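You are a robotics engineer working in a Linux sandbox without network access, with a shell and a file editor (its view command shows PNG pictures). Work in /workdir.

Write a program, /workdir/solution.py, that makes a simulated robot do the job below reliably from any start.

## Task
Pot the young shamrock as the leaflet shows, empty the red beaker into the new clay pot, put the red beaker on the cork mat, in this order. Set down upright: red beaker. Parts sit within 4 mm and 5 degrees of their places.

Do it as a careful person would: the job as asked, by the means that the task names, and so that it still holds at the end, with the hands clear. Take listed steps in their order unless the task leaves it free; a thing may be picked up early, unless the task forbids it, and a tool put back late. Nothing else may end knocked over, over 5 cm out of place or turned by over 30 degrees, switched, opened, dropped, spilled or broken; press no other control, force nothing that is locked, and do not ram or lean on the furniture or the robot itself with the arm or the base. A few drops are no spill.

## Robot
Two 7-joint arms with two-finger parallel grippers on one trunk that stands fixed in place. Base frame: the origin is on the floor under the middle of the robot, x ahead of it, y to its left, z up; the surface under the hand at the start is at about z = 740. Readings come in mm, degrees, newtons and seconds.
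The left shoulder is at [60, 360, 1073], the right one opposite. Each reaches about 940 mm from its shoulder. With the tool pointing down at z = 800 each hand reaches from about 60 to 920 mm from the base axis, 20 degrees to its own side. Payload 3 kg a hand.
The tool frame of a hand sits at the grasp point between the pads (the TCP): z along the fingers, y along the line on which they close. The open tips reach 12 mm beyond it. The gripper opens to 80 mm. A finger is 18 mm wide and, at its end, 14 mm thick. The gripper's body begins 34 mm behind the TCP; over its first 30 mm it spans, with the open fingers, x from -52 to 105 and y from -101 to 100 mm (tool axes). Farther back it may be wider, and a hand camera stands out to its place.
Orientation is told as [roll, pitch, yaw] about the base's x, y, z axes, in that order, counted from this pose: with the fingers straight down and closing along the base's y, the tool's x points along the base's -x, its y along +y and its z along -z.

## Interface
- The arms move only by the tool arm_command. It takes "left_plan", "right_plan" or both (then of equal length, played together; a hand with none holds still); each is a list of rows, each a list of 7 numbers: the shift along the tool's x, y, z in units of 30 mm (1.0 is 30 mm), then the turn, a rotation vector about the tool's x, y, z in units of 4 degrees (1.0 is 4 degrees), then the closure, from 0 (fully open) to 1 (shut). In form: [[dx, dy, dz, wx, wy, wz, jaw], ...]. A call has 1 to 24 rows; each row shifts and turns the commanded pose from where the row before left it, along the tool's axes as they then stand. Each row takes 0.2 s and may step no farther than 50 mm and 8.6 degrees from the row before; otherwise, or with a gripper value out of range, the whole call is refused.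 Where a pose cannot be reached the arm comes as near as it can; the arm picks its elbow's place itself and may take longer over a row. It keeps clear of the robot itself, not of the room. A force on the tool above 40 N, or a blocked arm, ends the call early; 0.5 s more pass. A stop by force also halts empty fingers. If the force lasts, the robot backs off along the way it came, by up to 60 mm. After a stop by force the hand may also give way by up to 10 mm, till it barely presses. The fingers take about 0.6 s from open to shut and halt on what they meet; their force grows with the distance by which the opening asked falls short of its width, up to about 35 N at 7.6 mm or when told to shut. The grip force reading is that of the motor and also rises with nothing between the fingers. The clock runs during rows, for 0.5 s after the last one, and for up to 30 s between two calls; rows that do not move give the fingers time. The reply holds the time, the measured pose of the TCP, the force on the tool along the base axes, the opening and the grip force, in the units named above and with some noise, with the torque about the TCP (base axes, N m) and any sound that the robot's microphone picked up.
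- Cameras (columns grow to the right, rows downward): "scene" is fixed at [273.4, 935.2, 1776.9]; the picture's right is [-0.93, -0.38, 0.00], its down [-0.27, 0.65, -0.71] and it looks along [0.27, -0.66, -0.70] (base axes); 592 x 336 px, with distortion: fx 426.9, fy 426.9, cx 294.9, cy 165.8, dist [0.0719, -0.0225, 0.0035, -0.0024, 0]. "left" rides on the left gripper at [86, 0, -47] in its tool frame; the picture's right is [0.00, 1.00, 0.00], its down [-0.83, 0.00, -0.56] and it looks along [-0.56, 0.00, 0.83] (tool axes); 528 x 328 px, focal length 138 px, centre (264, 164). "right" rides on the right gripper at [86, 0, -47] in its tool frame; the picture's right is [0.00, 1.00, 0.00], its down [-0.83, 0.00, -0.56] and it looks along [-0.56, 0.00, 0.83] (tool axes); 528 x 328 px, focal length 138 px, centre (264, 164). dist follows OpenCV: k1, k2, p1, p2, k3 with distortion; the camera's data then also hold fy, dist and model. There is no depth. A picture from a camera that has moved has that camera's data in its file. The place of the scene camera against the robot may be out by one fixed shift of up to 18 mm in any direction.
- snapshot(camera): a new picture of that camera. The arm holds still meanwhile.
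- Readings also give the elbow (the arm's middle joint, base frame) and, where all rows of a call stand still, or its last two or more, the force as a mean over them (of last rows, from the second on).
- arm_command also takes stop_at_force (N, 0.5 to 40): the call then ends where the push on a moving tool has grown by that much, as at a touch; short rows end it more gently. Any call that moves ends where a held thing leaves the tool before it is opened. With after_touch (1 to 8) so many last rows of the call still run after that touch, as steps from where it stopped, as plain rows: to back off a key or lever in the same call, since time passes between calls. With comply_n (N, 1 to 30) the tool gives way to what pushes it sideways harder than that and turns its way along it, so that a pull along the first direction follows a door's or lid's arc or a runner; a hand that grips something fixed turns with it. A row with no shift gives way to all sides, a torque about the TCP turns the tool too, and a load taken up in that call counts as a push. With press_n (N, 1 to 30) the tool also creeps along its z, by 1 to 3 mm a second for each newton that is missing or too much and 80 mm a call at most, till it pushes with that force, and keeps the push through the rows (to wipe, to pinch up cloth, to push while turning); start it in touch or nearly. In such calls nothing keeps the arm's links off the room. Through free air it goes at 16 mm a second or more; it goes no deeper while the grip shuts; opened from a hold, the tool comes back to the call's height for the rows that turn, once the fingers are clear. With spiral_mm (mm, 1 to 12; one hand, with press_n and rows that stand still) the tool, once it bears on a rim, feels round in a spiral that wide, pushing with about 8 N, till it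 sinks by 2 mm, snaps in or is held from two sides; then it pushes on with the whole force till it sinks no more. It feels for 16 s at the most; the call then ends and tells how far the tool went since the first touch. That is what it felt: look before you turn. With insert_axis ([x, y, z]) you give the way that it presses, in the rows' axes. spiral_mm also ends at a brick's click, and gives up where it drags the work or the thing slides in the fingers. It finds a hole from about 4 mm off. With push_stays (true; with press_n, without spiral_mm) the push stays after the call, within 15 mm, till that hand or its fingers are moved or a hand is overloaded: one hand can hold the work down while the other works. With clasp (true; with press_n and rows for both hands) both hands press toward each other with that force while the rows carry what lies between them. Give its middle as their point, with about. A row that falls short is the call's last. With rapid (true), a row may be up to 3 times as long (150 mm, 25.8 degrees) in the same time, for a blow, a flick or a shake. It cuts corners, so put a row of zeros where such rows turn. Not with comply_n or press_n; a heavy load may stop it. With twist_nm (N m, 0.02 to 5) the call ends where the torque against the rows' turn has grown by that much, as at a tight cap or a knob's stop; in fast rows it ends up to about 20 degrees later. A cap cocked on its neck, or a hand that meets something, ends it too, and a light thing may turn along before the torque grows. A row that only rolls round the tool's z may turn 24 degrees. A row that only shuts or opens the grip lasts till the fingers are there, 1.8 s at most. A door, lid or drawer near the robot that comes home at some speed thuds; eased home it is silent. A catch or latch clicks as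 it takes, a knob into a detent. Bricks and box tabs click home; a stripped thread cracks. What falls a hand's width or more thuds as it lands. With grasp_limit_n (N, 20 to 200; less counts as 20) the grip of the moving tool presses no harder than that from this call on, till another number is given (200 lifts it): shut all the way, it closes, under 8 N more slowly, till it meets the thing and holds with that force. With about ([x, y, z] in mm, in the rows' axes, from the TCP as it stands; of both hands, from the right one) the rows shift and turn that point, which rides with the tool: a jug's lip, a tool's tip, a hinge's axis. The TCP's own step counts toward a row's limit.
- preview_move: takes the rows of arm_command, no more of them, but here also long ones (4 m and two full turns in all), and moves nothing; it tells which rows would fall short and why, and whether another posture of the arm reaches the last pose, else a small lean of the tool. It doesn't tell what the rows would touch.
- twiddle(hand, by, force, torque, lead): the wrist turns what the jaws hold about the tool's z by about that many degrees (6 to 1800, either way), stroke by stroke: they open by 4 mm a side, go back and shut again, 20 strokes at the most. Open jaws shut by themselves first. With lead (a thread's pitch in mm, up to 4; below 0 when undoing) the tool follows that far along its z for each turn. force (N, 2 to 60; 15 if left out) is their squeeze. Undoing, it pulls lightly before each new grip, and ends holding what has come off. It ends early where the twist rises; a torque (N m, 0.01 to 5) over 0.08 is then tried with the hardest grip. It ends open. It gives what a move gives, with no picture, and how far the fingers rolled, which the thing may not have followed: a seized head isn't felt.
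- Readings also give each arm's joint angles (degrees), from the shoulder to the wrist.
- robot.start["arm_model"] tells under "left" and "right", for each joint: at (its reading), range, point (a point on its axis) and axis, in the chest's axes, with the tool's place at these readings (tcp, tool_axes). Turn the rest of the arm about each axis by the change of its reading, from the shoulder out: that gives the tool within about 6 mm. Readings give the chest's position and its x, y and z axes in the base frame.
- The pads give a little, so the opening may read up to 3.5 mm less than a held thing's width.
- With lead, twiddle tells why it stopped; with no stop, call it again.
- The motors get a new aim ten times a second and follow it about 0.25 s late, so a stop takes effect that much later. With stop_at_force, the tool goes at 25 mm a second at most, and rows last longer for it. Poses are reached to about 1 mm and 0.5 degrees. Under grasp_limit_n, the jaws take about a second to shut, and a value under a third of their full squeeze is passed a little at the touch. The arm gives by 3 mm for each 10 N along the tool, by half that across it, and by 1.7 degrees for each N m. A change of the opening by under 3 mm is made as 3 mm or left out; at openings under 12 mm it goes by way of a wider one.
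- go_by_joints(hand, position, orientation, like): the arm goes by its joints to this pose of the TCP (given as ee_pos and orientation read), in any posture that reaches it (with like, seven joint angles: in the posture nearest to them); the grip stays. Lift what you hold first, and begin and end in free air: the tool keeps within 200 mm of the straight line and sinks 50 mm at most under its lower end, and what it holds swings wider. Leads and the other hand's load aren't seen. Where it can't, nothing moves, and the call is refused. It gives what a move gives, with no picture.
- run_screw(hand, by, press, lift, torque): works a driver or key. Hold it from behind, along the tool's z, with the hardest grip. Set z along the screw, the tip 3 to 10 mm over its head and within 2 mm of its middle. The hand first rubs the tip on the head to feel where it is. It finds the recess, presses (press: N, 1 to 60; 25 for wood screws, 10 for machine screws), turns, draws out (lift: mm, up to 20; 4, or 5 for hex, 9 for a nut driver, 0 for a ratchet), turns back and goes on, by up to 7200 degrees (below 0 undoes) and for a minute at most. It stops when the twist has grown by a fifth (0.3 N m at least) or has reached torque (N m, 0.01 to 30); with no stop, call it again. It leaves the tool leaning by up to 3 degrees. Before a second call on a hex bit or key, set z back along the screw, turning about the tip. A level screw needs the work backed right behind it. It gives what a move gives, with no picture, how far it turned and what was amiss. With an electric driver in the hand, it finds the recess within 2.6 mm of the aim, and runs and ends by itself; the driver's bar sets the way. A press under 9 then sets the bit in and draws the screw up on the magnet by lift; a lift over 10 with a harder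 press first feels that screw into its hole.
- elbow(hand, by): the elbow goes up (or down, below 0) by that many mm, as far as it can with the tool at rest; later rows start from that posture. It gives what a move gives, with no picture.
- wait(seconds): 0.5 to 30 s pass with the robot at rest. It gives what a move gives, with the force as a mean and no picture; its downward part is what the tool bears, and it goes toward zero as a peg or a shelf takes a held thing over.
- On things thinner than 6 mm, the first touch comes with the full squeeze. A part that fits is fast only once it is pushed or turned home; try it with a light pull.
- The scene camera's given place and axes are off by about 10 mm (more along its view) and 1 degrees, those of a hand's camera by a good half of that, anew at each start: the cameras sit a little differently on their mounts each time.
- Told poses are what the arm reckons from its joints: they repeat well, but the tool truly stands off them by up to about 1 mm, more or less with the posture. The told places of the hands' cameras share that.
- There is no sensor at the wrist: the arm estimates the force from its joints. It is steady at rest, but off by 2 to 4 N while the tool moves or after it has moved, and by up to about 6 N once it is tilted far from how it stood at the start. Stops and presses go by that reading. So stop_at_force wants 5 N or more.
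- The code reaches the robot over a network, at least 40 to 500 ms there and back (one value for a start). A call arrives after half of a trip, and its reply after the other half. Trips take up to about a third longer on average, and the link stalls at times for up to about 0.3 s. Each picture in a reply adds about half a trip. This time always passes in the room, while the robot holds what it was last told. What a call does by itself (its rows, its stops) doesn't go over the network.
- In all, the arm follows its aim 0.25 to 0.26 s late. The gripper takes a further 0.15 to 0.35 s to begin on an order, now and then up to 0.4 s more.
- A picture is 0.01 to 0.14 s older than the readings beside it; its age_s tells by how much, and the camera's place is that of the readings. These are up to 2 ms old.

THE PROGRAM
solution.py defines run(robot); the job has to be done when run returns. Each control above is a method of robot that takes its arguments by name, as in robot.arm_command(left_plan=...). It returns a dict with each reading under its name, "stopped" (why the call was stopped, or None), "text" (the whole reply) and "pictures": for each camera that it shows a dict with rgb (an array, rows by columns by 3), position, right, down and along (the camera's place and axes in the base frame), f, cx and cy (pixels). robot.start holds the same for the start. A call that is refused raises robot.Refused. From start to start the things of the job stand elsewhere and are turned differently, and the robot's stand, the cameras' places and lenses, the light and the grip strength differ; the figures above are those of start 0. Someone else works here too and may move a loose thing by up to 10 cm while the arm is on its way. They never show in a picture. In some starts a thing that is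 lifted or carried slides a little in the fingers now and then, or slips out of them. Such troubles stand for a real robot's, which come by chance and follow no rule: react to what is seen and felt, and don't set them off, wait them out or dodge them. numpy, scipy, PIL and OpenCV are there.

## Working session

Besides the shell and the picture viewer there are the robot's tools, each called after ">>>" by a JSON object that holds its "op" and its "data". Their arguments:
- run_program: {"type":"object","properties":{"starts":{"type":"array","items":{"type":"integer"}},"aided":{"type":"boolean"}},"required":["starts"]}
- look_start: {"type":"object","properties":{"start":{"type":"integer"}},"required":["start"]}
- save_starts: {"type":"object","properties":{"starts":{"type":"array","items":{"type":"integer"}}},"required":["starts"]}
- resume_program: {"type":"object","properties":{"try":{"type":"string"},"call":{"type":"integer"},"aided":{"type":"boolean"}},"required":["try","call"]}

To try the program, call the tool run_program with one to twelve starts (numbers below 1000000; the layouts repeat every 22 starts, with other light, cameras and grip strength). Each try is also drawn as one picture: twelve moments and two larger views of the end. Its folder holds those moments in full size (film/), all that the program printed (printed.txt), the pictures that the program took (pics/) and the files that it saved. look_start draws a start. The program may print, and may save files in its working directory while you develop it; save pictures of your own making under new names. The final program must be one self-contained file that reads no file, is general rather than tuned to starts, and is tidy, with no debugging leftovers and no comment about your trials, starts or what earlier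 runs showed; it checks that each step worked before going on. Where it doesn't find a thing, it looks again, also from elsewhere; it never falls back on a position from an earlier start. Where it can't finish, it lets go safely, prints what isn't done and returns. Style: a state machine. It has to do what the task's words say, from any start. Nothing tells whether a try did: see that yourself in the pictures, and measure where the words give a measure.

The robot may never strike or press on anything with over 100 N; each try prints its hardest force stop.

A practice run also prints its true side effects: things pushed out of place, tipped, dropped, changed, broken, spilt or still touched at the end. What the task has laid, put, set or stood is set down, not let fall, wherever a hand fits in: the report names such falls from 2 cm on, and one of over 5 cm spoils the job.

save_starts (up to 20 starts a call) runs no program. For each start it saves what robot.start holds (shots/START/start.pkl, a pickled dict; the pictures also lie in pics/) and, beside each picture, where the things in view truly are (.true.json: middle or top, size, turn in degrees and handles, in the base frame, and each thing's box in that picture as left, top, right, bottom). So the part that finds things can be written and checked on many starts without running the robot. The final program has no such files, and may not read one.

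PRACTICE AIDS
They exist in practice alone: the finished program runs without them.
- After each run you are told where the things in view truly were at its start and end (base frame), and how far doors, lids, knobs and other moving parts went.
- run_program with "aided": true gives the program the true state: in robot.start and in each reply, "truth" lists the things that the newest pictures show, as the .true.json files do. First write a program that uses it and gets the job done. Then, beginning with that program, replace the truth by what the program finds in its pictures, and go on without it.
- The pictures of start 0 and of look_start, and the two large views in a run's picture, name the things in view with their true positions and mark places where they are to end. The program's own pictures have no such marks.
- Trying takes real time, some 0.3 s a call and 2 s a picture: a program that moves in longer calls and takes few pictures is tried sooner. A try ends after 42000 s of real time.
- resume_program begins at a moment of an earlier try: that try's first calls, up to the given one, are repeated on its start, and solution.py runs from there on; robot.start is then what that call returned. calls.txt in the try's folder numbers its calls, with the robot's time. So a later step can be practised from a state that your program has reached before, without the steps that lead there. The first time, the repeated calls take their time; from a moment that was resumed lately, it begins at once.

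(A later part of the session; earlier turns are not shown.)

```bash
cd /workdir && cat src/00_head.py; cat src/40_planner.py
```

```text
"""Pot the young shamrock as the leaflet shows, pour the soil in, and put the beaker on the cork mat.

The leaflet's order is: saucer into the stand, pot, drainage disc, coir disc, shamrock, and the label into its slot.

The job is a state machine (class Job). It rests on a model of the things on the table (World), on pictures of the
hand cameras that keep this model up to date (View), on functions that plan grips and paths in it, and on the two
arms (Arm). Lengths are in mm and angles in degrees, joint angles in radians. A pose is a 4 x 4 matrix in the base
frame; the pose of a thing is that of the middle of its foot.
"""
from collections import Counter, namedtuple
from itertools import product

import cv2
import numpy as np
from scipy.ndimage import map_coordinates, maximum_filter1d
from scipy.spatial.transform import Rotation

# ---------------------------------------------------------------------------------------------------- geometry

TABLE = 740.0
UP = np.array([0.0, 0.0, 1.0])
POINTING_DOWN = np.diag([-1.0, 1.0, -1.0])


def heading(azimuth):
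    """The level unit vector at this azimuth."""
    return np.array([np.cos(np.radians(azimuth)), np.sin(np.radians(azimuth)), 0.0])


def bearing(vector):
    """The azimuth of a vector."""
    return np.degrees(np.arctan2(vector[1], vector[0]))


def wrapped(angle):
    return (angle + 180.0) % 360.0 - 180.0


def frame(position=(0.0, 0.0, 0.0), axes=np.eye(3)):
    pose = np.eye(4)
    pose[:3, :3], pose[:3, 3] = axes, position
    return pose


def turning(vector):
    """The rotation matrix of a rotation vector."""
    return Rotation.from_rotvec(np.radians(vector)).as_matrix()


def upright(x=0.0, y=0.0, z=0.0, yaw=0.0):
    return frame((x, y, z), turning(UP * yaw))


def shifted(pose, offset):
    return frame(offset) @ pose


def backed(pose, distance):
    """A tool pose, drawn back along the fingers."""
    return pose @ frame((0.0, 0.0, -distance))


def inverse(pose):
    return np.linalg.inv(pose)


def place_of(pose):
    return pose[..., :3, 3]


def yaw_of(pose):
    return bearing(pose[:3, 0])


def apply(pose, points):
    """Points given in a frame, or in each of a stack of frames, as seen from outside."""
    return points @ np.swapaxes(pose[..., :3, :3], -1, -2) + pose[..., None, :3, 3]


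def turn_between(first, second):
    """The rotation vector that leads from one pose to another, in the axes of the first."""
    return np.degrees(Rotation.from_matrix(first[:3, :3].T @ second[:3, :3]).as_rotvec())


def apart(first, second):
    """The distance and the angle between two poses."""
    return np.linalg.norm(place_of(first) - place_of(second)), np.linalg.norm(turn_between(first, second))


def blend(first, second, share):
    return frame(place_of(first) + share * (place_of(second) - place_of(first)),
                 first[:3, :3] @ turning(share * turn_between(first, second)))


def leaning(azimuth, lean, camera_up=False):
    """Tool axes with the fingers leaning from straight down toward an azimuth; the jaws close level."""
    ahead, angle = heading(azimuth), np.radians(lean)
    along = np.sin(angle) * ahead - np.cos(angle) * UP
    camera = (np.cos(angle) * ahead + np.sin(angle) * UP) * (1 if camera_up else -1)
    return np.column_stack([camera, np.cross(along, camera), along])


def unit(vectors):
    return vectors / np.maximum(np.linalg.norm(vectors, axis=-1, keepdims=True), 1e-9)


# ------------------------------------------------------------------------------------------------------- grips

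# A way to take a thing: the tool's pose in the thing's frame, and how much it is disliked.
Grip = namedtuple("Grip", "tool cost")

# How a thing is handled: its grips, the jaws' opening before the grip, on the thing and by stages after it, the
# squeeze, how far above its seat it may be let go where the hand fits no deeper, and its play in the tool's axes.
# The beaker may cling to one pad, so the jaws close in on it again to nudge it off.
Handling = namedtuple("Handling", "grips gap widths release squeeze drop play")

# The hand does not reach the pot's floor. A disc that falls flat may skid far aside, so it is let go tipped.
TIPPED = 9.0

# How far things move along their x while they are let go: away from a hand at the rim, or toward a low edge.
DRIFTS = {"saucer": -0.7, "pot": -0.5, "drainage disc": -0.3, "coir disc": 1.7}


def wall_grips(point, azimuth, lean, depth, sways=(0,)):
    """One finger on each side of a wall that faces an azimuth; the fingers lean inward and may sway along it."""
    return [Grip(backed(frame(point, leaning(azimuth + 180, lean) @ turning(UP * side) @ turning((0, sway, 0))),
                        abs(sway) / 7 - depth), abs(sway) / 20) for side in (90, -90) for sway in sways]


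def disc_grips(height):
    """The more the hand leans in the pot, the farther the disc has to fall; the last leans only serve to fetch it."""
    return [Grip(backed(frame(UP * (height - 4 + max(0, lean - 12) / 7), leaning(0, TIPPED + lean, camera_up)), 10),
                 abs(lean) / 5) for lean in (0, 7, -7, 14, -14, 19, 25, 31) for camera_up in (False, True)]


def tuft_grip(azimuth, radius, aside, height, skew, lean, cost):
    """A pinch on one tuft of leaves: the root ball is too soft to be gripped."""
    place = radius * heading(azimuth) + aside * heading(azimuth + 90) + UP * height
    return Grip(frame(place, leaning(azimuth + 180 + skew, lean)), cost)


HANDLING = {
    "stand": Handling([grip for azimuth, radius in ((0, 77.7), (90, 77.7), (180, 77.7), (270, 93.6)) for grip in
                       wall_grips(RECESS + radius * heading(azimuth) + UP * 21, azimuth, 0, 0, (0, 20, -20))],
                      68, (17, 56), (66,), 200, 0, (6, 1, 4, 3, 6, 2)),
    "saucer": Handling(wall_grips((68.7, 0, 26.4), 0, 27, 2), 22, (2.5, 9), (18,), 200, 20, (6, 0.7, 4, 5, 8, 2)),
    "pot": Handling(wall_grips((67.5, 0, 86), 0, 7, 5), 34, (4.5, 12), (24,), 200, 0, (6, 1, 4, 8, 8, 2)),
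    "drainage disc": Handling(disc_grips(12), 78, (51, 58), (57, 62), 20, 36, (3, 1, 3, 0, 0, 0)),
    "coir disc": Handling(disc_grips(13), 78, (51, 58), (57, 62), 20, 24, (3, 1, 3, 0, 0, 0)),
    "shamrock": Handling([tuft_grip(17, 13, -1.5, 104, -11, 22, 0), tuft_grip(17, 13, -1.5, 104, -11, 29, 0.3),
                          tuft_grip(165, 12, 2, 110, -4, 23, 2), tuft_grip(165, 12, 2, 110, -4, 29, 2.3),
                          tuft_grip(235, 13.5, 0, 105, -13, 13, 6), tuft_grip(306, 14, -6, 107, -13, 15, 10),
                          tuft_grip(306, 14, -6, 107, -13, 24, 12), tuft_grip(91, 8, 0, 109, -18, 15, 16)],
                         80, (28, 41), (44, 80), 20, 0, (4, 4, 1, 3, 3, 0)),
    "label": Handling([Grip(frame(UP * height, leaning(90, lean)), cost)
                       for lean, height, cost in ((20, 38, 0), (28, 38, 1), (35, 38, 2), (13, 42, 1.5), (7, 47, 3),
                                                  (19, 48, 3), (28, 48, 3), (-19, 48, 3), (-28, 48, 3))],
                      72, (52, 57), (68,), 200, 0, (3, 0.5, 3, 0.5, 6, 1)),
    "beaker": Handling([Grip(backed(frame(UP * 58, leaning(0, 86, True)), 2), 0)],
                       80, (49, 58), (80, 62, 80, 62, 80), 200, 0, (6, 0.5, 2, 1, 8, 1)),
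}
DISCS = ("drainage disc", "coir disc")
ROUND = ("saucer", "pot", *DISCS, "beaker")

# The pour: at each tilt of the beaker, how far its lip is from the pot's axis and above the pot's foot, and where it
# is in its sweep along the rim. Soil heaps up steeply, so the lip goes to and fro while most of it flows.
POUR = np.array([(0, 104, 250, 1), (30, 94, 226, 1), (60, 76, 168, 1), (80, 64, 122, 1), (100, 62, 93, 1),
                 (115, 62, 97, 1), (117.5, 63, 98, 0), (120, 63.5, 100, 1), (122.5, 64, 102, 0), (125, 65, 105, 1),
                 (127.5, 66, 108, 0), (140, 73, 124, 0)])
LEAD_IN = (0, 0.5, 1, 1.5, 2, 3)
LEG = 6
STAGES = np.transpose([np.interp([*LEAD_IN, *4 + np.arange(7 * LEG + 1) / LEG], range(len(POUR)), column)
                       for column in POUR.T])
LIP = np.array([29.0, 0.0, 140.0])

# One heap would reach the rim, so the soil goes to two places. The stages at which the lip is midway in its sweep,
# and at which half of the soil is out.
MIDWAY, HALF = len(LEAD_IN) + 3 * LEG // 2, len(LEAD_IN) + 3 * LEG

# The ways to pour: where the lip ends, seen from the shamrock, on which side the hand is, and how wide the sweep is.
# The best come first: a narrow sweep makes a high heap, and the last crumbs glance off leaves that reach far out.
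POURS = sorted(product(range(0, 360, 10), (90, -90, 60, -60), (65, 48, 30)),
               key=lambda pour: FOLIAGE[pour[0] // 10] - pour[2] / 2)

# The tilts of the pot while discs are shaken out of it, and how far its foot is from where they come to lie.
DUMP = ((0, 0), (25, 50), (50, 90), (75, 120), (85, 130), (100, 160), (100, 210))


def spins(pose, step=15):
    return np.array([pose @ upright(yaw=yaw) for yaw in range(0, 360, step)])


def aspects(name, pose):
    """The poses that a thing may be said to have: a round one has many."""
    return spins(pose, 6 if name in DISCS else 15) if name in ROUND else pose[None]


def placings(name, pose):
    """The goals of setting a thing down. A goal is a sequence of the thing's poses."""
    return (spins(pose) if name in ROUND + ("shamrock",) else pose[None])[:, None]


def seatings(name, pose):
    """The goals of bringing a thing to its seat."""
    tip = frame((-DRIFTS.get(name, 0.0), 0, 0), turning((0, TIPPED * (name in DISCS), 0)))
    return placings(name, pose) @ tip


def nudgings(name, disc, seat):
    """The goals of pushing a disc in the pot to its seat with the label's stem, which gets deeper than a finger."""
    goals = []
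    for skew, lean, face in product((0, 15, -15, 30, -30), (28, 24, 32), (0, 180)):
        line = upright(*place_of(disc), bearing(place_of(seat - disc)) - 90 + skew)
        way = place_of(inverse(line) @ seat)[1]
        # The stem's face meets the disc's upper edge 5 mm above the stem's end.
        touch = frame((0, -SHAPES[name].radius, SHAPES[name].height), turning((-lean, 0, 0))) @ frame((0, -2, -5))
        goals.append([line @ shifted(touch, (0, y, 0)) @ upright(yaw=face) for y in (-1.0, way)])
    return np.array(goals)


def pourings(world, earlier=None):
    """The goals of pouring, well away from an earlier one."""
    def stage(side, sweep, tilt, radius, height, share):
        # The beaker is skewed so that the hand stays off the leaves, and rolled so that the hand need not go so far.
        sense = np.sign(side)
        lip = upright(yaw=sense * sweep * share) @ upright(-radius, 0, height, -13 * sense)
        roll = side + (85 * sense - side) * share * sweep / 100
        return lip @ frame(axes=turning((0, tilt, 0))) @ upright(*-LIP, roll)

    swings = {kind: np.array([stage(*kind, *row) for row in STAGES]) for kind in {pour[1:] for pour in POURS}}
    goals = np.array([upright(*place_of(world["pot"]), yaw_of(world["shamrock"]) + end + 180) @ swings[side, sweep]
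                      for end, side, sweep in POURS])
    if earlier is None:
        return goals
    return goals[np.linalg.norm(apply((goals - earlier)[:, MIDWAY], LIP[None])[:, 0], axis=1) > 72]


# ---------------------------------------------------------------------------------------------------- planning

STANDOFF = 45.0

Transfer = namedtuple("Transfer", "cost arm name start grip joints goals")
Delivery = namedtuple("Delivery", "path goal")


def densified(poses, step=25.0, turn=10.0):
    dense = [poses[0]]
    for first, second in zip(poses, poses[1:]):
        count = int(max(np.divide(apart(first, second), (step, turn)))) + 1
        dense += [blend(first, second, share / count) for share in range(1, count + 1)]
    return np.array(dense)


def aloft(tool):
    """A tool pose, raised until the hand passes over everything on the table."""
    return shifted(tool, UP * max(0.0, TABLE + 350 - 100 * tool[2, 2] ** 2 - tool[2, 3]))


def assess(arm, tools, riders, world, margin):
    """The cost of each sequence of tool poses, infinite if it is out of reach or too tight, and its first posture."""
    count, length = tools.shape[:2]
    costs, joints, gaps = np.full(count, np.inf), np.zeros((count, 7)), np.zeros(count)
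    near = np.linalg.norm(place_of(backed(tools, HAND)) - arm.chain.shoulder, axis=-1).max(axis=1) < REACH
    gaps[near] = [world.clearance(sequence, riders).min() for sequence in tools[near]]
    free = gaps >= margin * arm.caution
    if free.any():
        postures, strain = arm.chain.solve(tools[free].reshape(-1, 4, 4), arm.caution)
        strain[arm.chain.clearance(postures, world) < 6 * arm.caution] = np.inf
        costs[free] = strain.reshape(-1, length).max(axis=1) + 20 / (gaps[free] + 5)
        joints[free] = postures[::length]
    return costs, joints


def passable(arm, joints, tools, world):
    """The last posture on a way through tool poses; None if the arm cannot follow it or would touch something."""
    postures, strain = arm.chain.trace(joints, densified(tools), arm.caution)
    free = np.isfinite(strain) and arm.chain.clearance(postures, world).min() > 5 * arm.caution - 1
    return postures[-1] if free else None


def assess_picks(arm, name, starts, grip, world):
    tools = starts @ grip
    before = backed(tools, STANDOFF)
    keys = np.stack([tools, before, shifted(before, UP * 60), np.array([aloft(tool) for tool in before])], axis=1)
    return assess(arm, keys, gripper_points(HANDLING[name].gap), world.without(name), 2.0)


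def assess_goals(arm, name, goals, grip, world):
    """The cost and first posture of each goal, and the goals raised to where the hand fits.

    Goals of several poses come in the order of their merit.
    """
    handling, world = HANDLING[name], world.without(name)
    riders = gripper_points(handling.release[-1])
    if goals.shape[1] > 1:
        riders = np.vstack([gripper_points(handling.widths[1]), apply(inverse(grip), SHAPES[name].skin)])
        costs, joints = assess(arm, goals[:, ::3] @ grip, riders, world.without(*DISCS), 1.0)
        for k in np.flatnonzero(np.isfinite(costs)):
            costs[k] += np.inf if passable(arm, joints[k], goals[k] @ grip, world) is None else 0.0
        return costs + np.linspace(0, 15, len(goals)), joints, goals
    goals, tight = goals.copy(), np.ones(len(goals), bool)
    # A thing that has slid upward in the jaws may have to drop that much farther.
    slide = max(0.0, min(each.tool[2, 3] for each in handling.grips) - grip[2, 3])
    for _ in range(int(handling.drop + slide) // 2):
        tight[tight] = world.clearance(goals[tight, 0] @ grip, riders, 3.0) < 1.5
        if not tight.any():
            break
        goals[tight, 0, 2, 3] += 2
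    tools = goals[:, 0] @ grip
    return (*assess(arm, np.stack([tools, backed(tools, STANDOFF)], axis=1), riders, world, 1.5), goals)


def carry_path(name, start, end, turn, nod, grip, world):
    """Poses of a thing from start to end: it turns about the vertical, nods on the way and passes low over others."""
    count = int(max(np.linalg.norm(place_of(end - start)[:2]) / 25, abs(turn) / 10, nod / 4)) + 2
    turned = frame(place_of(start), turning(UP * turn) @ start[:3, :3])
    shares = np.linspace(0, 1, count)[:, None]
    track = np.array([blend(turned, end, share) for share in shares])
    nods = np.minimum(1.0, 2 * np.sin(np.pi * shares)) * (0, nod, 0)
    track[:, :3, :3] = turning((shares - 1) * turn * UP) @ track[:, :3, :3] @ turning(nods)
    riders = np.vstack([SHAPES[name].skin, apply(grip, gripper_points(HANDLING[name].widths[1]))])
    track[1:-1, 2, 3] = min(start[2, 3], end[2, 3])
    tight = np.ones(count, bool)
    while tight.any():
        tight[tight] = world.clearance(track[tight], riders) < 22
        track[tight, 2, 3] += 8
    heights = maximum_filter1d(track[:, 2, 3], 5)
    track[:, 2, 3] = np.minimum(np.maximum.accumulate(heights), np.maximum.accumulate(heights[::-1])[::-1])
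    return track


def deliver(arm, joints, name, start, goal, grip, world):
    """The way on which an arm takes a held thing from its pose to just above a goal; None if there is none."""
    world = world.without(name)
    turn = wrapped(yaw_of(goal[0]) - yaw_of(start))
    turns = [turn, turn - 360 * np.sign(turn)][:1 + (abs(turn) > 90)]
    # A level hand gets from pointing left to pointing right only by nodding, which the deep beaker allows.
    for nod, turn in product((0, 60) if name == "beaker" else (0,), turns):
        path = carry_path(name, start, goal[0], turn, nod, grip, world)
        if passable(arm, joints, np.concatenate([[start], path, goal]) @ grip, world) is not None:
            return Delivery(path, goal)
    return None


def posture_change(first, second):
    return np.abs(first - second) @ (0.3, 0.3, 1.0, 0.3, 1.5, 0.5, 0.5)


def plan_delivery(arm, name, start, goals, world):
    """The best way to one of the goals for the thing that an arm holds."""
    grip = inverse(start) @ arm.pose
    costs, joints, goals = assess_goals(arm, name, goals, grip, world)
    costs += posture_change(joints, arm.joints) + np.linalg.norm(place_of(goals[:, 0] - start), axis=1) / 100
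    ways = (deliver(arm, arm.joints, name, start, goals[k], grip, world)
            for k in np.argsort(costs)[:12] if np.isfinite(costs[k]))
    return next(filter(None, ways), None)


def plan_transfer(arms, name, goals, world):
    """The best arm and grip to take a thing to one of the goals; None if there is none."""
    starts, options = aspects(name, world[name]), []
    for arm, grip in product(arms, HANDLING[name].grips):
        pick_costs, picks = assess_picks(arm, name, starts, grip.tool, world)
        if np.isfinite(pick_costs).any():
            goal_costs, places, raised_goals = assess_goals(arm, name, goals, grip.tool, world)
            costs = grip.cost + pick_costs[:, None] + goal_costs + posture_change(picks[:, None], places)
            options += [(Transfer(costs[i, j], arm, name, starts[i], grip.tool, picks[i], goals), raised_goals[j])
                        for i, j in zip(*np.nonzero(np.isfinite(costs)))]
    for transfer, goal in sorted(options, key=lambda option: option[0].cost)[:25]:
        arm, tool = transfer.arm, transfer.start @ transfer.grip
        before = backed(tool, STANDOFF)
        if (passable(arm, transfer.joints, [tool, before, aloft(before)], world.without(name)) is not None
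                and deliver(arm, transfer.joints, name, transfer.start, goal, transfer.grip, world)):
            return transfer
    return None


def free_spots(name, world, ground):
    """Places on the known ground where a thing can be put aside, and the room round it there."""
    spots = raised(grid_of(TABLE_REGION, 20.0), TABLE).reshape(-1, 3)
    spots = spots[[cv2.pointPolygonTest(ground, tuple(spot[:2]), True) > 0.7 * SHAPES[name].radius for spot in spots]]
    room = np.min([world.without(name).distance(spots + UP * z, 180.0, table=False) for z in (3, 80)], axis=0)
    room -= SHAPES[name].radius
    return spots[room > 14], room[room > 14]


def spread_spots(arms, name, world, ground, central):
    """A few free spots, well apart: the roomy and near ones first, and if asked those that both arms reach."""
    spots, room = free_spots(name, world, ground)
    reaches = [np.linalg.norm((spots - arm.chain.shoulder)[:, :2], axis=1) for arm in arms]
    reach = np.max(reaches, axis=0) if central else np.min(reaches, axis=0) + 30
    costs = np.maximum(reach, 730) / 30 + 100 / room + np.linalg.norm(spots - place_of(world[name]), axis=1) / 300
    for _ in range(8):
        if np.isfinite(costs).any():
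            spot = spots[costs.argmin()]
            costs[np.linalg.norm(spots - spot, axis=1) < 55] = np.inf
            yield spot


def pickable(arms, name, world):
    return any(np.isfinite(assess_picks(arm, name, aspects(name, world[name]), grip.tool, world)[0]).any()
               for arm, grip in product(arms, HANDLING[name].grips))


def plan_detour(arms, name, goals, world, ground, other, limit):
    """Put the thing itself, or another one that is in its way, aside, so that the transfer costs less than a limit."""
    if not pickable(arms, other, world):
        return None
    for spot in spread_spots(arms, other, world, ground, other == name):
        options = []
        for yaw in range(0, 360, 60) if other == name == "shamrock" else [0]:
            aside = upright(*spot, yaw)
            second = plan_transfer(arms, name, goals, world.moved(other, aside))
            if second and second.cost < limit:
                any_turn = other in ROUND or other != name
                options.append((second.cost, placings(other, aside) if any_turn else aside[None, None]))
        for _, asides in sorted(options, key=lambda option: option[0]):
            first = plan_transfer(arms, other, asides, world)
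            if first:
                return first
    return None


def plan_clearing(arms, name, goals, world, ground, loose):
    """Where no single detour helps, put the loose thing that is nearest to the thing or its goal farther away."""
    def nearness(place):
        return min(np.linalg.norm((place - place_of(pose))[:2]) for pose in (world[name], goals[0, -1]))

    for other in sorted(set(loose) - {name}, key=lambda other: nearness(place_of(world[other]))):
        for spot in spread_spots(arms, other, world, ground, False):
            if nearness(spot) > max(220.0, nearness(place_of(world[other])) + 50):
                transfer = plan_transfer(arms, other, placings(other, frame(spot)), world)
                if transfer:
                    return transfer
    return None


def plan_step(arms, name, goals, world, ground, loose):
    """The next transfer toward taking a thing to a goal; it may put a loose thing, or this one, aside first."""
    direct = plan_transfer(arms, name, goals, world)
    if direct and direct.cost < 15:
        return direct
    limit = direct.cost - 6 if direct else np.inf
    for other in loose:
        freed = other != name and plan_transfer(arms, name, goals, world.without(other))
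        detour = freed and freed.cost < limit and plan_detour(arms, name, goals, world, ground, other, limit)
        if detour:
            return detour
    transfer = name in loose and plan_detour(arms, name, goals, world, ground, name, limit) or direct
    hopeful = not transfer and (name in loose or plan_transfer(arms, name, goals, world.without(*loose)))
    return plan_clearing(arms, name, goals, world, ground, loose) if hopeful else transfer


def assembled(world, stand):
    return World({**world, "stand": stand, **{name: stand @ seat for name, seat in SEATS.items()}})


def workable(arms, world, stand):
    """Whether, with the stand in this pose, a disc can be nudged any way, the label put in and the soil poured."""
    def easy(name, goals, world):
        transfer = plan_transfer(arms, name, goals, world)
        return transfer and transfer.cost < 16

    done = assembled(world, stand).without("beaker").moved("label", world["label"])
    disc, grip = done["drainage disc"], HANDLING["beaker"].grips[0].tool
    return (easy("label", (stand @ SEATS["label"])[None, None], done)
            and all(easy("label", nudgings("drainage disc", shifted(disc, 4 * heading(azimuth)), disc),
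                         done.without("shamrock")) for azimuth in range(0, 360, 90))
            and any(np.isfinite(assess_goals(arm, "beaker", pourings(done), grip, assembled(done, stand))[0]).any()
                    for arm in arms))


def plan_stand(arms, world, ground):
    """The smallest move of the stand that makes it workable; None if there is none."""
    def effort(stand):
        distance, turn = apart(stand, world["stand"])
        reach = min(np.linalg.norm(place_of(stand) - arm.chain.shoulder) for arm in arms)
        return distance / 44 + turn / 26 + 3 * (distance > 45 or turn > 27) + reach / 200

    stands = [shifted(world["stand"], distance * heading(azimuth)) @ upright(yaw=turn)
              for distance in (0, 30, 44, 70, 100, 140) for azimuth in range(0, 360 if distance else 1, 30)
              for turn in (0, 13, -13, 26, -26, 50, -50, 90, -90, 135, -135, 180)]
    skin = SHAPES["stand"].skin
    for stand in sorted(stands, key=effort) if pickable(arms, "stand", world) else ():
        if (min(cv2.pointPolygonTest(ground, tuple(p[:2]), True) for p in apply(stand, skin[::7])) > -15
                and world.without("stand").clearance(stand[None], skin, table=False)[0] > 10
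                and workable(arms, world, stand)):
            transfer = plan_transfer(arms, "stand", stand[None, None], world)
            if transfer:
                return transfer
    return None


def plan_dump(arms, world, ground):
    """The transfer that lays the pot over on a free spot, with the hand on top, and draws it from under the discs."""
    def stage(tilt, shift):
        axes = turning((0, -tilt, 0))
        return frame((shift, 0, 8 - (SHAPES["pot"].skin @ axes[2]).min()), axes)

    swing = np.array([stage(*row) for row in DUMP])
    goals = [pose @ swing for spot in spread_spots(arms, "pot", world, ground, False) for pose in spins(frame(spot))]
    return goals and plan_transfer(arms, "pot", np.array(goals), world)


def plan_pose(arm, tools, opening, world):
    """The easiest of some poses for an empty hand, and its posture; None if none will do."""
    costs, joints = assess(arm, tools[:, None], gripper_points(opening), world, 12.0)
    best = np.argmin(costs + posture_change(joints, arm.joints))
    return (tools[best], joints[best]) if np.isfinite(costs[best]) else None


def plan_peek(arm, name, start, target, side, world):
    """The way to a pose from which the camera of a loaded hand sees the target past one side of the load."""
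    grip = inverse(start) @ arm.pose
    goals = []
    for axes in (spins(start) @ grip)[:, :3, :3]:
        eye = target - 380 * unit(axes @ (GAZE + (0, 0.9 * side, 0)) - 0.3 * UP)
        goals.append([frame(eye - axes @ LENS, axes) @ inverse(grip)])
    return plan_delivery(arm, name, start, np.array(goals), world)
```

```bash
cd /workdir && sed -n 205,226p src/50_job.py; cat src/30_eyes.py
```

```text
            self.arm.follow([shifted(self.arm.pose, UP * -10)], step=0.7, shake=4.0)
            self.arm.follow([shifted(self.arm.pose, UP * STANDOFF)], step=10)
        self.name, self.asides = "saucer", None
        self.tries["saucer"] += PATIENCE // 2
        return self.check

    def nudge(self):
        """Lower the label's stem behind a disc, push, and draw back the same way."""
        arm = self.arm
        above, behind, home = np.array([self.delivery.path[-1], *self.delivery.goal]) @ inverse(self.held)
        if arm.follow([behind], step=5, stop_at_force=TOUCH):
            arm.follow([home], step=1)
            arm.follow([behind], step=2)
        self.doubted.add(self.todo[0])
        return self.divert if arm.follow([above], step=10) else self.recover

    def dump(self):
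        """Shake the discs out of the pot onto the table, and start afresh from the pot."""
        tools = self.delivery.goal @ inverse(self.held)
        dumped = (self.arm.follow(tools[:-2], step=15, turn=4) and self.arm.follow(tools[-2:], linger=10, shake=4.0)
                  and self.arm.follow(shifted(tools[::-1], UP * 60), step=15, turn=4))
        for disc in DISCS[:DISCS.index(self.todo[0]) + 1]:
# ------------------------------------------------------------------------------------------------------ vision

# Spans of hue, saturation and brightness, all from logarithms of the colour against that of the table top.
ANY = (-999.0, 999.0)
COLOURS = {
    "stand": ((20, 42), (0.17, 0.45), (-2.2, -0.35)),
    "wood": ((10, 55), (0.07, 0.6), ANY),
    "saucer": ((174, 200), (0.17, 9.0), ANY),
    "glaze": ((150, 215), (0.06, 9.0), ANY),
    "pot": ((21, 37), (0.38, 9.0), ANY),
    "lit clay": ((15, 42), (0.22, 9.0), (-0.45, 9.0)),
    "drainage disc": ((28, 80), (0.027, 0.13), (-1.3, 9.0)),
    "pale": (ANY, (-1.0, 0.25), (-1.3, 9.0)),
    "coir disc": ((39, 52), (0.42, 0.85), ANY),
    "shamrock": (ANY, (-1.0, 0.25), (-9.0, -0.7)),
    "black": (ANY, ANY, (-9.0, -2.2)),
    "leaves": ((108, 150), (0.2, 9.0), ANY),
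    "label": ((71, 92), (0.45, 9.0), ANY),
    "block": ((38, 57), (0.18, 0.46), (-2.0, -0.38)),
    "beaker": ((0, 19), (0.36, 9.0), ANY),
    "mat": ((50, 63), (0.29, 0.5), (-0.8, 0.3)),
    "leaflet": (ANY, (-1.0, 0.3), (-0.3, 9.0)),
}

# What tells the inside of an outline from the outside, where that is not just the thing's colour against white.
TONES = {"stand": {"wood": 1}, "saucer": {"glaze": 1}, "pot": {"pot": 1, "lit clay": 1, "leaflet": -0.5},
         "drainage disc": {"drainage disc": 0.5, "pale": 0.5},
         "shamrock": {"shamrock": 1, "black": 1, "leaves": 1, "leaflet": -0.5}}

# How each thing is searched for: the colour and height of slices through it, and the turns to try.
SEARCHES = {
    "saucer": ([("saucer", 25)], [0]),
    "pot": ([("pot", 10), ("pot", 45), ("pot", 84)], [0]),
    "beaker": ([("beaker", 10), ("beaker", 70), ("beaker", 135)], [0]),
    "stand": ([("stand", 20)], range(0, 180, 5)),
    "mat": ([("mat", 5)], range(0, 90, 5)),
    "shamrock": ([("shamrock", 8), ("leaves", 80), ("leaves", 100)], [0]),
    "label": ([("label", 22), ("label", 40)], range(-180, 0, 8)),
    "leaflet": ([("leaflet", 130), ("leaflet", 180), ("leaflet", 230)], range(-114, -65, 3)),
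    "coir disc": ([("coir disc", 12)], [0]),
    "block": ([("block", 21)], range(0, 180, 8)),
}
TABLE_REGION = ((500.0, 1130.0), (-660.0, 660.0))
LEAFLET_REGION = ((840.0, 1200.0), (-660.0, 660.0))

# How far a fit may shift and turn a pose along and about its own axes.
RESTING = (20.0, 20.0, 0.0, 0.0, 0.0, 10.0)
NUDGED = (3.0, 3.0, 0.0, 0.0, 0.0, 1.0)
TUMBLED = (20.0, 20.0, 20.0, 20.0, 20.0, 0.0)
MOUNTED = (4.0, 4.0, 8.0, 0.6, 0.6, 0.6)

# How many pixels from an outline its edges are looked for, round by round.
NEAR = (6, 4, 2, 1.5)
FAR = (14, 9, *NEAR)
WIDE = (32, 22, *FAR)

# The radius of the shamrock's leaves as seen from straight above, all the way round from its x axis.
FOLIAGE = (43.1, 43.4, 46.0, 49.2, 44.6, 36.5, 39.9, 44.7, 44.6, 46.8, 49.2, 47.0, 42.3, 37.9, 41.2, 41.6, 42.9, 44.0,
           46.4, 43.3, 39.9, 41.7, 42.3, 43.6, 46.8, 47.5, 44.5, 37.7, 38.1, 42.9, 42.4, 43.5, 45.0, 48.4, 40.5, 40.4)

# Heights above the shamrock's foot: of its lowest leaf, of its widest part, and of the camera that looks down on it.
LOWEST_LEAF, FOLIAGE_HEIGHT, FOLIAGE_EYE = 38.0, 80.0, 240.0

# The holes in the drainage disc, and the height at which the beaker's brim shows from just above it.
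HOLES = np.vstack([ring(0, 0, 1), ring(16, 0, 6)])
BRIM = 140.6

# A measured pose, the share of what was looked at that bears it out, and how many points of it were in sight.
Fit = namedtuple("Fit", "pose support count")
SURE, GONE, FEW = 0.55, 0.3, 40

# How near to a camera an edge is still of use, and the weight of a fit's first guess against the edges.
NEAREST, PRIOR = 30.0, 10.0


class Camera:
    """What has been learnt about a hand camera: its true seat on the mount, and the colour it gives the table."""

    def __init__(self):
        self.mount, self.white = np.eye(4), None


class View:
    """One picture of a hand camera."""

    def __init__(self, picture, camera, tool, opening, load=None):
        self.rgb, self.camera, self.tool, self.opening = picture["rgb"].astype(np.float32), camera, tool, opening
        self.load = load or World()
        self.told = frame(apply(tool, LENS[None])[0], np.column_stack([picture[k] for k in ("right", "down", "along")]))
        self.focal, self.centre = picture["f"], np.array([picture["cx"], picture["cy"]]) - 0.5
        self.maps = {}

    @property
    def eye(self):
        return place_of(self.told @ self.camera.mount)

    def project(self, points, mount=None):
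        """The pixels of points; those behind the camera land far outside of the picture."""
        pose = self.told @ (self.camera.mount if mount is None else mount)
        local = (points - place_of(pose)) @ pose[:3, :3]
        return np.clip(local[..., :2] / np.maximum(local[..., 2:], 1e-3) * self.focal + self.centre, -2e4, 2e4)

    def likeness(self, colour, softness=1.0):
        """How much each pixel looks like a colour, from 0 to 1."""
        if (colour, softness) not in self.maps:
            rgb = cv2.GaussianBlur(self.rgb, (0, 0), 0.6) / self.camera.white
            red, green, blue = np.moveaxis(np.log(rgb + 0.02), -1, 0)
            hue = (np.degrees(np.arctan2(green - blue, red - green)) + 90) % 360 - 90
            features = hue, np.hypot(green - blue, red - green), np.log(rgb.mean(axis=-1) + 0.02)
            result = np.ones_like(hue)
            for feature, (low, high), soft in zip(features, COLOURS[colour], (5.0, 0.008 + 0.12 * features[1], 0.2)):
                result *= np.clip(0.5 + np.minimum(feature - low, high - feature) / (soft * softness), 0.0, 1.0)
            self.maps[colour, softness] = result.astype(np.float32)
        return self.maps[colour, softness]

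    def unhidden(self, margin, subject=None):
        """1 where the own gripper, grown by a margin, and its load, unless that is the subject, hide nothing."""
        mask = np.ones(self.rgb.shape[:2], np.float32)
        solids = [apply(self.tool, corners(np.array(box) + (-margin, margin)))
                  for box in fingers(self.opening) + [((-20, 20), (-100, 100), (-40, -34))]]
        solids += [apply(pose, SHAPES[name].skin) for name, pose in self.load.without(subject).items()]
        for solid in solids:
            cv2.fillConvexPoly(mask, cv2.convexHull(np.rint(self.project(solid)).astype(np.int32)), 0.0)
        return mask

    @staticmethod
    def sample(image, pixels):
        return map_coordinates(image, [pixels[..., 1], pixels[..., 0]], order=1)

    def in_sight(self, points, world):
        """Whether no thing stands between each point and the camera."""
        lengths = np.minimum(np.arange(3.0, 300.0, 3.0), np.linalg.norm(self.eye - points, axis=1)[:, None])
        rays = points[:, None] + unit(self.eye - points)[:, None] * lengths[..., None]
        return world.distance(rays, 2.0, table=False).min(axis=1, initial=2.0) > 0.5

    def shown(self, points, world):
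        """The pixels of those points that nothing hides."""
        pixels = self.project(points)
        return pixels[(self.sample(self.unhidden(2), pixels) > 0.99) & self.in_sight(points, world)]

    def outline(self, name, pose, world):
        """Points of a thing on its outline, as far as nothing hides them, with their pixels and outward normals."""
        unhidden = cv2.erode(self.unhidden(1.5, name), np.ones((3, 3)), borderValue=0)
        parts, polygons = [(np.zeros((0, 3)), np.zeros((0, 2)))], []
        for hull in SHAPES[name].hulls:
            hull = hull[apply(inverse(self.told) @ pose, hull)[:, 2] > NEAREST / 3]
            if len(hull) < 4:
                continue
            pixels = self.project(apply(pose, hull)).astype(np.float32)
            loop = cv2.convexHull(pixels, returnPoints=False)[:, 0]
            loop = np.append(loop, loop[0])
            shares = np.linspace(0, 1, 32, endpoint=False)[:, None, None]
            points = (hull[loop[:-1]] * (1 - shares) + hull[loop[1:]] * shares).swapaxes(0, 1).reshape(-1, 3)
            steps = np.repeat(np.diff(pixels[loop], axis=0), len(shares), axis=0)
            track = self.project(apply(pose, points)).clip(0, unhidden.shape[::-1])
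            walked = np.concatenate([[0.0], np.cumsum(np.linalg.norm(np.diff(track, axis=0), axis=1) + 1e-6)])
            marks = np.arange(0.5, walked[-1], max(1.5, walked[-1] / 250))
            points = np.column_stack([np.interp(marks, walked, axis) for axis in points.T])
            parts.append((points, unit(steps[np.searchsorted(walked, marks) - 1][:, ::-1] * (1, -1))))
            polygons.append(pixels[loop])
        points, normals = (np.vstack(column) for column in zip(*parts))
        placed = apply(pose, points)
        pixels = self.project(placed)
        free = np.minimum(*(self.sample(unhidden, pixels + side * normals) for side in (3, -3))) > 0.99
        free &= apply(inverse(self.told), placed)[:, 2] > NEAREST
        free &= (points[:, 2] < LOWEST_LEAF) | (name != "shamrock")
        for polygon in polygons if len(polygons) > 1 else []:
            free &= np.array([cv2.pointPolygonTest(polygon, tuple(p), False) < 0 for p in pixels + normals], bool)
        free[free] = self.in_sight(placed[free], world.without(name))
        return points[free], pixels[free], normals[free]

    def edges(self, colour, pixels, normals, reach):
        """How far along each normal the colour ends, and where such an edge was found."""
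        steps = np.arange(-reach - 3, reach + 3.01, 0.25)
        line = pixels[:, None] + steps[:, None] * normals[:, None]
        rgb = np.stack([self.sample(self.rgb[..., c], line) for c in range(3)], axis=-1)
        rgb = 3 * rgb - 2 * self.camera.white * np.mean(rgb / self.camera.white, axis=-1, keepdims=True)
        tones = TONES.get(colour, {colour: 1, "leaflet": -0.5})
        inner = np.minimum(1.0, sum(share * self.likeness(tone, 6) for tone, share in tones.items()))
        like = np.cumsum(self.sample(inner, line), axis=1)
        contrast = np.linalg.norm(rgb[:, 15:-9] - rgb[:, 9:-15], axis=-1)
        ending = (like[:, 9:-15] - like[:, :-24] - like[:, 24:] + like[:, 15:-9]) / 9
        peak = np.zeros(contrast.shape, bool)
        peak[:, 1:-1] = (contrast[:, 1:-1] >= contrast[:, :-2]) & (contrast[:, 1:-1] >= contrast[:, 2:])
        score = peak * (contrast > 4) * (ending > 0.05) * ending * contrast
        score *= 1 - 0.4 * (steps[12:-12] / reach) ** 2
        best = score.argmax(axis=1).clip(1, score.shape[1] - 2)
        before, top, after = (np.take_along_axis(contrast, best[:, None] + k, axis=1)[:, 0] for k in (-1, 0, 1))
        fraction = np.clip(0.5 * (before - after) / np.minimum(before - 2 * top + after, -1e-6), -1, 1)
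        return steps[best + 12] + 0.25 * fraction, score.max(axis=1, initial=0.0) > 0


def grid_of(region, cell):
    return np.stack(np.meshgrid(*(np.arange(low, high, cell) for low, high in region), indexing="ij"), axis=-1)


def raised(grid, z):
    return np.concatenate([grid, np.full(grid.shape[:-1] + (1,), float(z))], axis=-1)


def learn_white(views):
    """The table top is the commonest pale colour at the table's height."""
    points = raised(grid_of(((540, 900), (-500, 500)), 8), TABLE).reshape(-1, 3)
    samples = []
    for view in views:
        pixels = view.project(points)
        pixels = pixels[view.sample(view.unhidden(12), pixels) > 0.99]
        samples.append(np.column_stack([view.sample(view.rgb[..., c], pixels) for c in range(3)]))
    samples = np.vstack(samples)
    white = np.median(samples, axis=0)
    for _ in range(3):
        white = np.median(samples[np.ptp(np.log((samples + 2) / white), axis=1) < 0.08], axis=0)
    return white


def search(name, views, world, region=TABLE_REGION, base=TABLE, margin=2.0):
    """The free place where slices through a thing best match its colours in the views, and how well they do."""
    slices, yaws = SEARCHES[name]
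    shape, cell = SHAPES[name], 8.0 if name == "leaflet" else 3.0
    grid = grid_of(region, cell)
    half = int(shape.radius / cell) + 8
    local = grid_of([(-half * cell, (half + 0.5) * cell)] * 2, cell)
    scores = np.zeros((len(yaws),) + grid.shape[:2], np.float32)
    for colour, height in slices:
        points = raised(grid, base + height)
        total, weight = np.zeros(grid.shape[:2], np.float32), np.zeros(grid.shape[:2], np.float32)
        for view in views:
            pixels = view.project(points).astype(np.float32)
            trust = cv2.remap(view.unhidden(margin), pixels, None, cv2.INTER_LINEAR)
            trust *= (300 / np.linalg.norm(points - view.eye, axis=-1)) ** 2
            total += trust * cv2.remap(view.likeness(colour), pixels, None, cv2.INTER_LINEAR)
            weight += trust
        plan = total / (weight + 0.05)
        for score, yaw in zip(scores, yaws):
            section = raised(local, height) @ turning(UP * yaw)
            solid = shape.distance(section) < cell * 0.6
            inside = cv2.fillConvexPoly(np.zeros(solid.shape, np.uint8), cv2.convexHull(
                cv2.findNonZero(solid.astype(np.uint8))), 1)
            gap = cv2.distanceTransform(1 - inside, cv2.DIST_L2, 3)
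            around = (gap > 1.5) & (gap < 5)
            if name == "leaflet":
                # Only the ends of a board tell it from what lies before and behind it.
                around &= np.abs(section[..., 0]) > 215
                inside[np.abs(section[..., 0]) < 165] = 0
            kernel = inside / inside.sum() - 0.7 * around / around.sum()
            score += cv2.filter2D(plan, -1, kernel.astype(np.float32), borderType=cv2.BORDER_CONSTANT) / len(slices)
    scores[:, world.without(name, "mat", "block").distance(raised(grid, base + 10), 30.0, table=False) < 8] = 0
    turn, row, column = np.unravel_index(scores.argmax(), scores.shape)
    return upright(*grid[row, column], base, yaws[turn]), float(scores.max())


def fit(views, world, freedom, reaches=NEAR, cameras=(), about=None):
    """Fit the outlines of some things, and the mounts of some cameras, to the edges in the views.

    The freedom of each thing is told along and about its own axes, or those of the frame given as about.
    """
    starts = {**{name: world[name] for name in freedom}, **{camera: camera.mount for camera in cameras}}
    spreads = {**freedom, **dict.fromkeys(cameras, MOUNTED)}
    unknowns = [(key, axis) for key in starts for axis in np.flatnonzero(spreads[key])]
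    values = np.zeros(len(unknowns))

    def pose_at(key, values):
        change = np.zeros(6)
        for (owner, axis), value in zip(unknowns, values):
            if owner == key:
                change[axis] = value * spreads[key][axis]
        pivot = starts[key] if about is None else about
        return pivot @ frame(change[:3], turning(change[3:])) @ inverse(pivot) @ starts[key]

    def misses(group, values):
        view, name, points, targets, normals = group
        mount = pose_at(view.camera, values) if view.camera in cameras else None
        return np.sum((view.project(apply(pose_at(name, values), points), mount) - targets) * normals, axis=1)

    for reach in reaches:
        groups, counts = [], dict.fromkeys(freedom, 0)
        for view, name in product(views, freedom):
            points, pixels, normals = view.outline(name, pose_at(name, values), world)
            # From very near, a millimetre is more than a pixel and counts as the unit of error.
            zoom = np.maximum(1.0, view.focal / np.linalg.norm(apply(pose_at(name, values), points) - view.eye, axis=1))
            offsets, found = view.edges(name, pixels, normals, reach * (np.median(zoom) if len(zoom) else 1.0))
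            counts[name] += len(points)
            targets = pixels + offsets[:, None] * normals
            groups.append((view, name, points[found], targets[found], (normals / zoom[:, None])[found]))
        errors = np.concatenate([misses(group, values) for group in groups])
        slopes = np.column_stack([np.concatenate([
            (misses(group, values + 0.01 * nudge) - misses(group, values)) / 0.01
            if key in (group[1], group[0].camera) else np.zeros(len(group[2])) for group in groups])
            for (key, _), nudge in zip(unknowns, np.eye(len(unknowns)))])
        step = np.zeros(len(unknowns))
        for scale in reach * np.array([1.0, 0.5, 0.3, 0.2, 0.2]):
            weighted = slopes.T / (1 + ((errors + slopes @ step) / scale) ** 2)
            step = -np.linalg.solve(weighted @ slopes + PRIOR * np.eye(len(step)), weighted @ errors + PRIOR * values)
        values += step
        for camera in cameras:
            camera.mount = pose_at(camera, values)
    close = dict.fromkeys(freedom, 0)
    for group in groups:
        close[group[1]] += int(np.sum(np.abs(misses(group, values)) < 0.9))
    return {name: Fit(pose_at(name, values), close[name] / max(counts[name], 1), counts[name]) for name in freedom}


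def darkness(views, world, points):
    """How dark some points look in red, against the table, in the views that show them; 0 if none does."""
    levels = np.concatenate([view.sample(view.rgb[..., 0], view.shown(points, world)) / view.camera.white[0]
                             for view in views])
    return 1 - np.median(levels) if len(levels) else 0.0


def fit_holes(views, region, ground):
    """The drainage disc's pose in a region of a plane, from its seven holes: its colour is too like the table's."""
    grid, patch = grid_of(region, 1.0), raised(grid_of([(-19, 20)] * 2, 1.0), 0)
    fits = []
    for view in views:
        pixels = view.project(apply(ground, raised(grid, SHAPES["drainage disc"].height))).astype(np.float32)
        plan = np.log(cv2.remap(view.rgb[..., 1], pixels, None, cv2.INTER_LINEAR) + 5)
        spread = np.sqrt(np.abs(cv2.blur(plan ** 2, (39, 39)) - cv2.blur(plan, (39, 39)) ** 2) + 1e-4)
        for yaw in range(0, 60, 6):
            holes = np.exp(-np.sum((patch[..., None, :] - apply(upright(yaw=yaw), HOLES)) ** 2, axis=-1) / 7).sum(-1)
            match = cv2.filter2D(plan, -1, (holes.mean() - holes) / (holes.std() * holes.size)) / spread
            place = np.average(grid.reshape(-1, 2), axis=0, weights=np.exp(40 * (match - match.max())).ravel())
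            fits.append(Fit(ground @ upright(*place), float(match.max()), match.size))
    return max(fits, key=lambda each: each.support)


def fit_fallen(name, views, world, place):
    """The pose of a round thing that stands level near a place on the table, leans on something or lies on its side."""
    def fitted(pose, freedom, reaches):
        result = fit(views, world.moved(name, pose), {name: freedom}, reaches)[name]
        possible = world.distance(apply(result.pose, SHAPES[name].skin)).min() > -5
        return result._replace(support=result.support * (possible and result.count >= FEW))

    starts = [world.settled(name, frame(place + UP * height)) for height in (0, 60)]
    for tilt, azimuth in product((20, 65), range(0, 360, 30)):
        skin = SHAPES[name].skin @ turning(-tilt * heading(azimuth))
        starts.append(frame(place - (*skin[:, :2].mean(axis=0), skin[:, 2].min()), turning(tilt * heading(azimuth))))
    tumbled = max((fitted(pose, TUMBLED, FAR[:2] + FAR) for pose in starts), key=lambda each: each.support)
    level = fitted(world.settled(name, shifted(tumbled.pose, UP * 5)), RESTING, NEAR)
    return level if level.support > tumbled.support - 0.1 else tumbled


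def fit_foliage(view, pose):
    """The shamrock's pose from the outline of its leaves in a view from above."""
    known = np.fft.rfft(FOLIAGE)[:len(FOLIAGE) // 2] * 2 / len(FOLIAGE)
    circles = np.array([ring(radius, FOLIAGE_HEIGHT, 180) for radius in np.arange(28.25, 58.0, 0.5)])
    # This measure of green is blind to both the grey of the table and the red of the pot.
    green = view.rgb / view.camera.white @ (-0.31, 1.0, -0.69) * cv2.dilate(view.likeness("leaves"), np.ones((5, 5)))
    place = place_of(pose)
    usual = max(np.median(view.sample(green, view.project(circles[:16] + place))), 0.03)
    cover = green / np.maximum(cv2.dilate(green, np.ones((5, 5))), 0.4 * usual)
    for _ in range(6):
        covered = np.clip((view.sample(cover, view.project(circles + place)) - 0.3) / 0.4, 0.0, 1.0)
        outline = 28 + 0.5 * np.maximum.accumulate(covered[::-1]).sum(axis=0)
        seen = np.fft.rfft(outline)[:len(known)] * 2 / len(outline)
        matches = np.fft.irfft(np.concatenate([[0, 0], (seen * known.conj())[2:]]), 360) * 180
        yaw = matches.argmax()
        offset = seen[1] - known[1] * np.exp(-1j * np.radians(yaw))
        place = place + (offset.real, -offset.imag, 0.0)
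    likeness = matches.max() / (np.linalg.norm(seen[2:]) * np.linalg.norm(known[2:]) + 1e-6)
    return Fit(upright(*place, yaw), likeness ** 2 * (abs(seen[0] - known[0]) < 10), len(outline))


def fit_brim(view):
    """The held beaker's pose from how far up its far wall the red reaches: the lens is too near to see more."""
    pose, heights = view.load["beaker"], np.arange(115.0, 165.0, 0.25)
    away = bearing(view.tool[:3, 2] @ pose[:3, :3])
    wall = np.array([28.5 * heading(away + aside) for aside in range(-50, 51, 5)])[:, None] + heights[:, None] * UP
    red = view.sample(view.likeness("beaker"), view.project(apply(pose, wall)))
    # Glare and soil only ever make the wall seem lower, and a tipped beaker only slides toward its mouth.
    height = np.percentile(heights[np.cumsum(red - 0.5, axis=1).argmax(axis=1)], 75)
    slide = np.clip(height - BRIM, -9.0 * (pose[2, 2] > 0.5), 9.0)
    return Fit(pose @ frame(UP * slide * (abs(slide) > 2)), np.mean(red[:, :20] > 0.5), len(wall))


def surroundings(pose, span):
    return [(centre - span, centre + span) for centre in place_of(pose)[:2]]


def fit_leaves(view, world):
    """How much green there is where the shamrock's leaves are thought to be."""
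    pose = world["shamrock"]
    heart = view.shown(apply(pose, np.vstack([ring(30, 90, 30), ring(20, 105, 30)])), world.without("shamrock"))
    green = cv2.dilate(view.likeness("leaves"), np.ones((5, 5)))
    return Fit(pose, view.sample(green, heart).sum() / max(len(heart), 1), len(heart))


def measure(name, view, world, freedom=NUDGED, about=None):
    """The pose of a thing near the place where it is thought to be."""
    if name == "drainage disc" and name not in view.load:
        holes = view.shown(apply(world[name], ring(18, SHAPES[name].height, FEW + 4)), world.without(name))
        return fit_holes([view], [(-30, 30)] * 2, world[name])._replace(count=len(holes))
    # The camera's own height is a little uncertain, so a thing may seem to float; its size tells how far it is.
    floating, best = np.maximum(freedom, (0, 0, 3, 0, 0, 0)), None
    for reaches in [NEAR] if freedom is NUDGED else [NEAR, FAR, WIDE]:
        if not best or best.support < 0.8:
            result = fit([view], world, {name: floating}, reaches, about=about)[name]
            best = result if not best or result.support > best.support + 0.03 else best
    return best._replace(pose=shifted(best.pose, UP * (world[name] - best.pose)[2, 3] * (not freedom[2])))
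```

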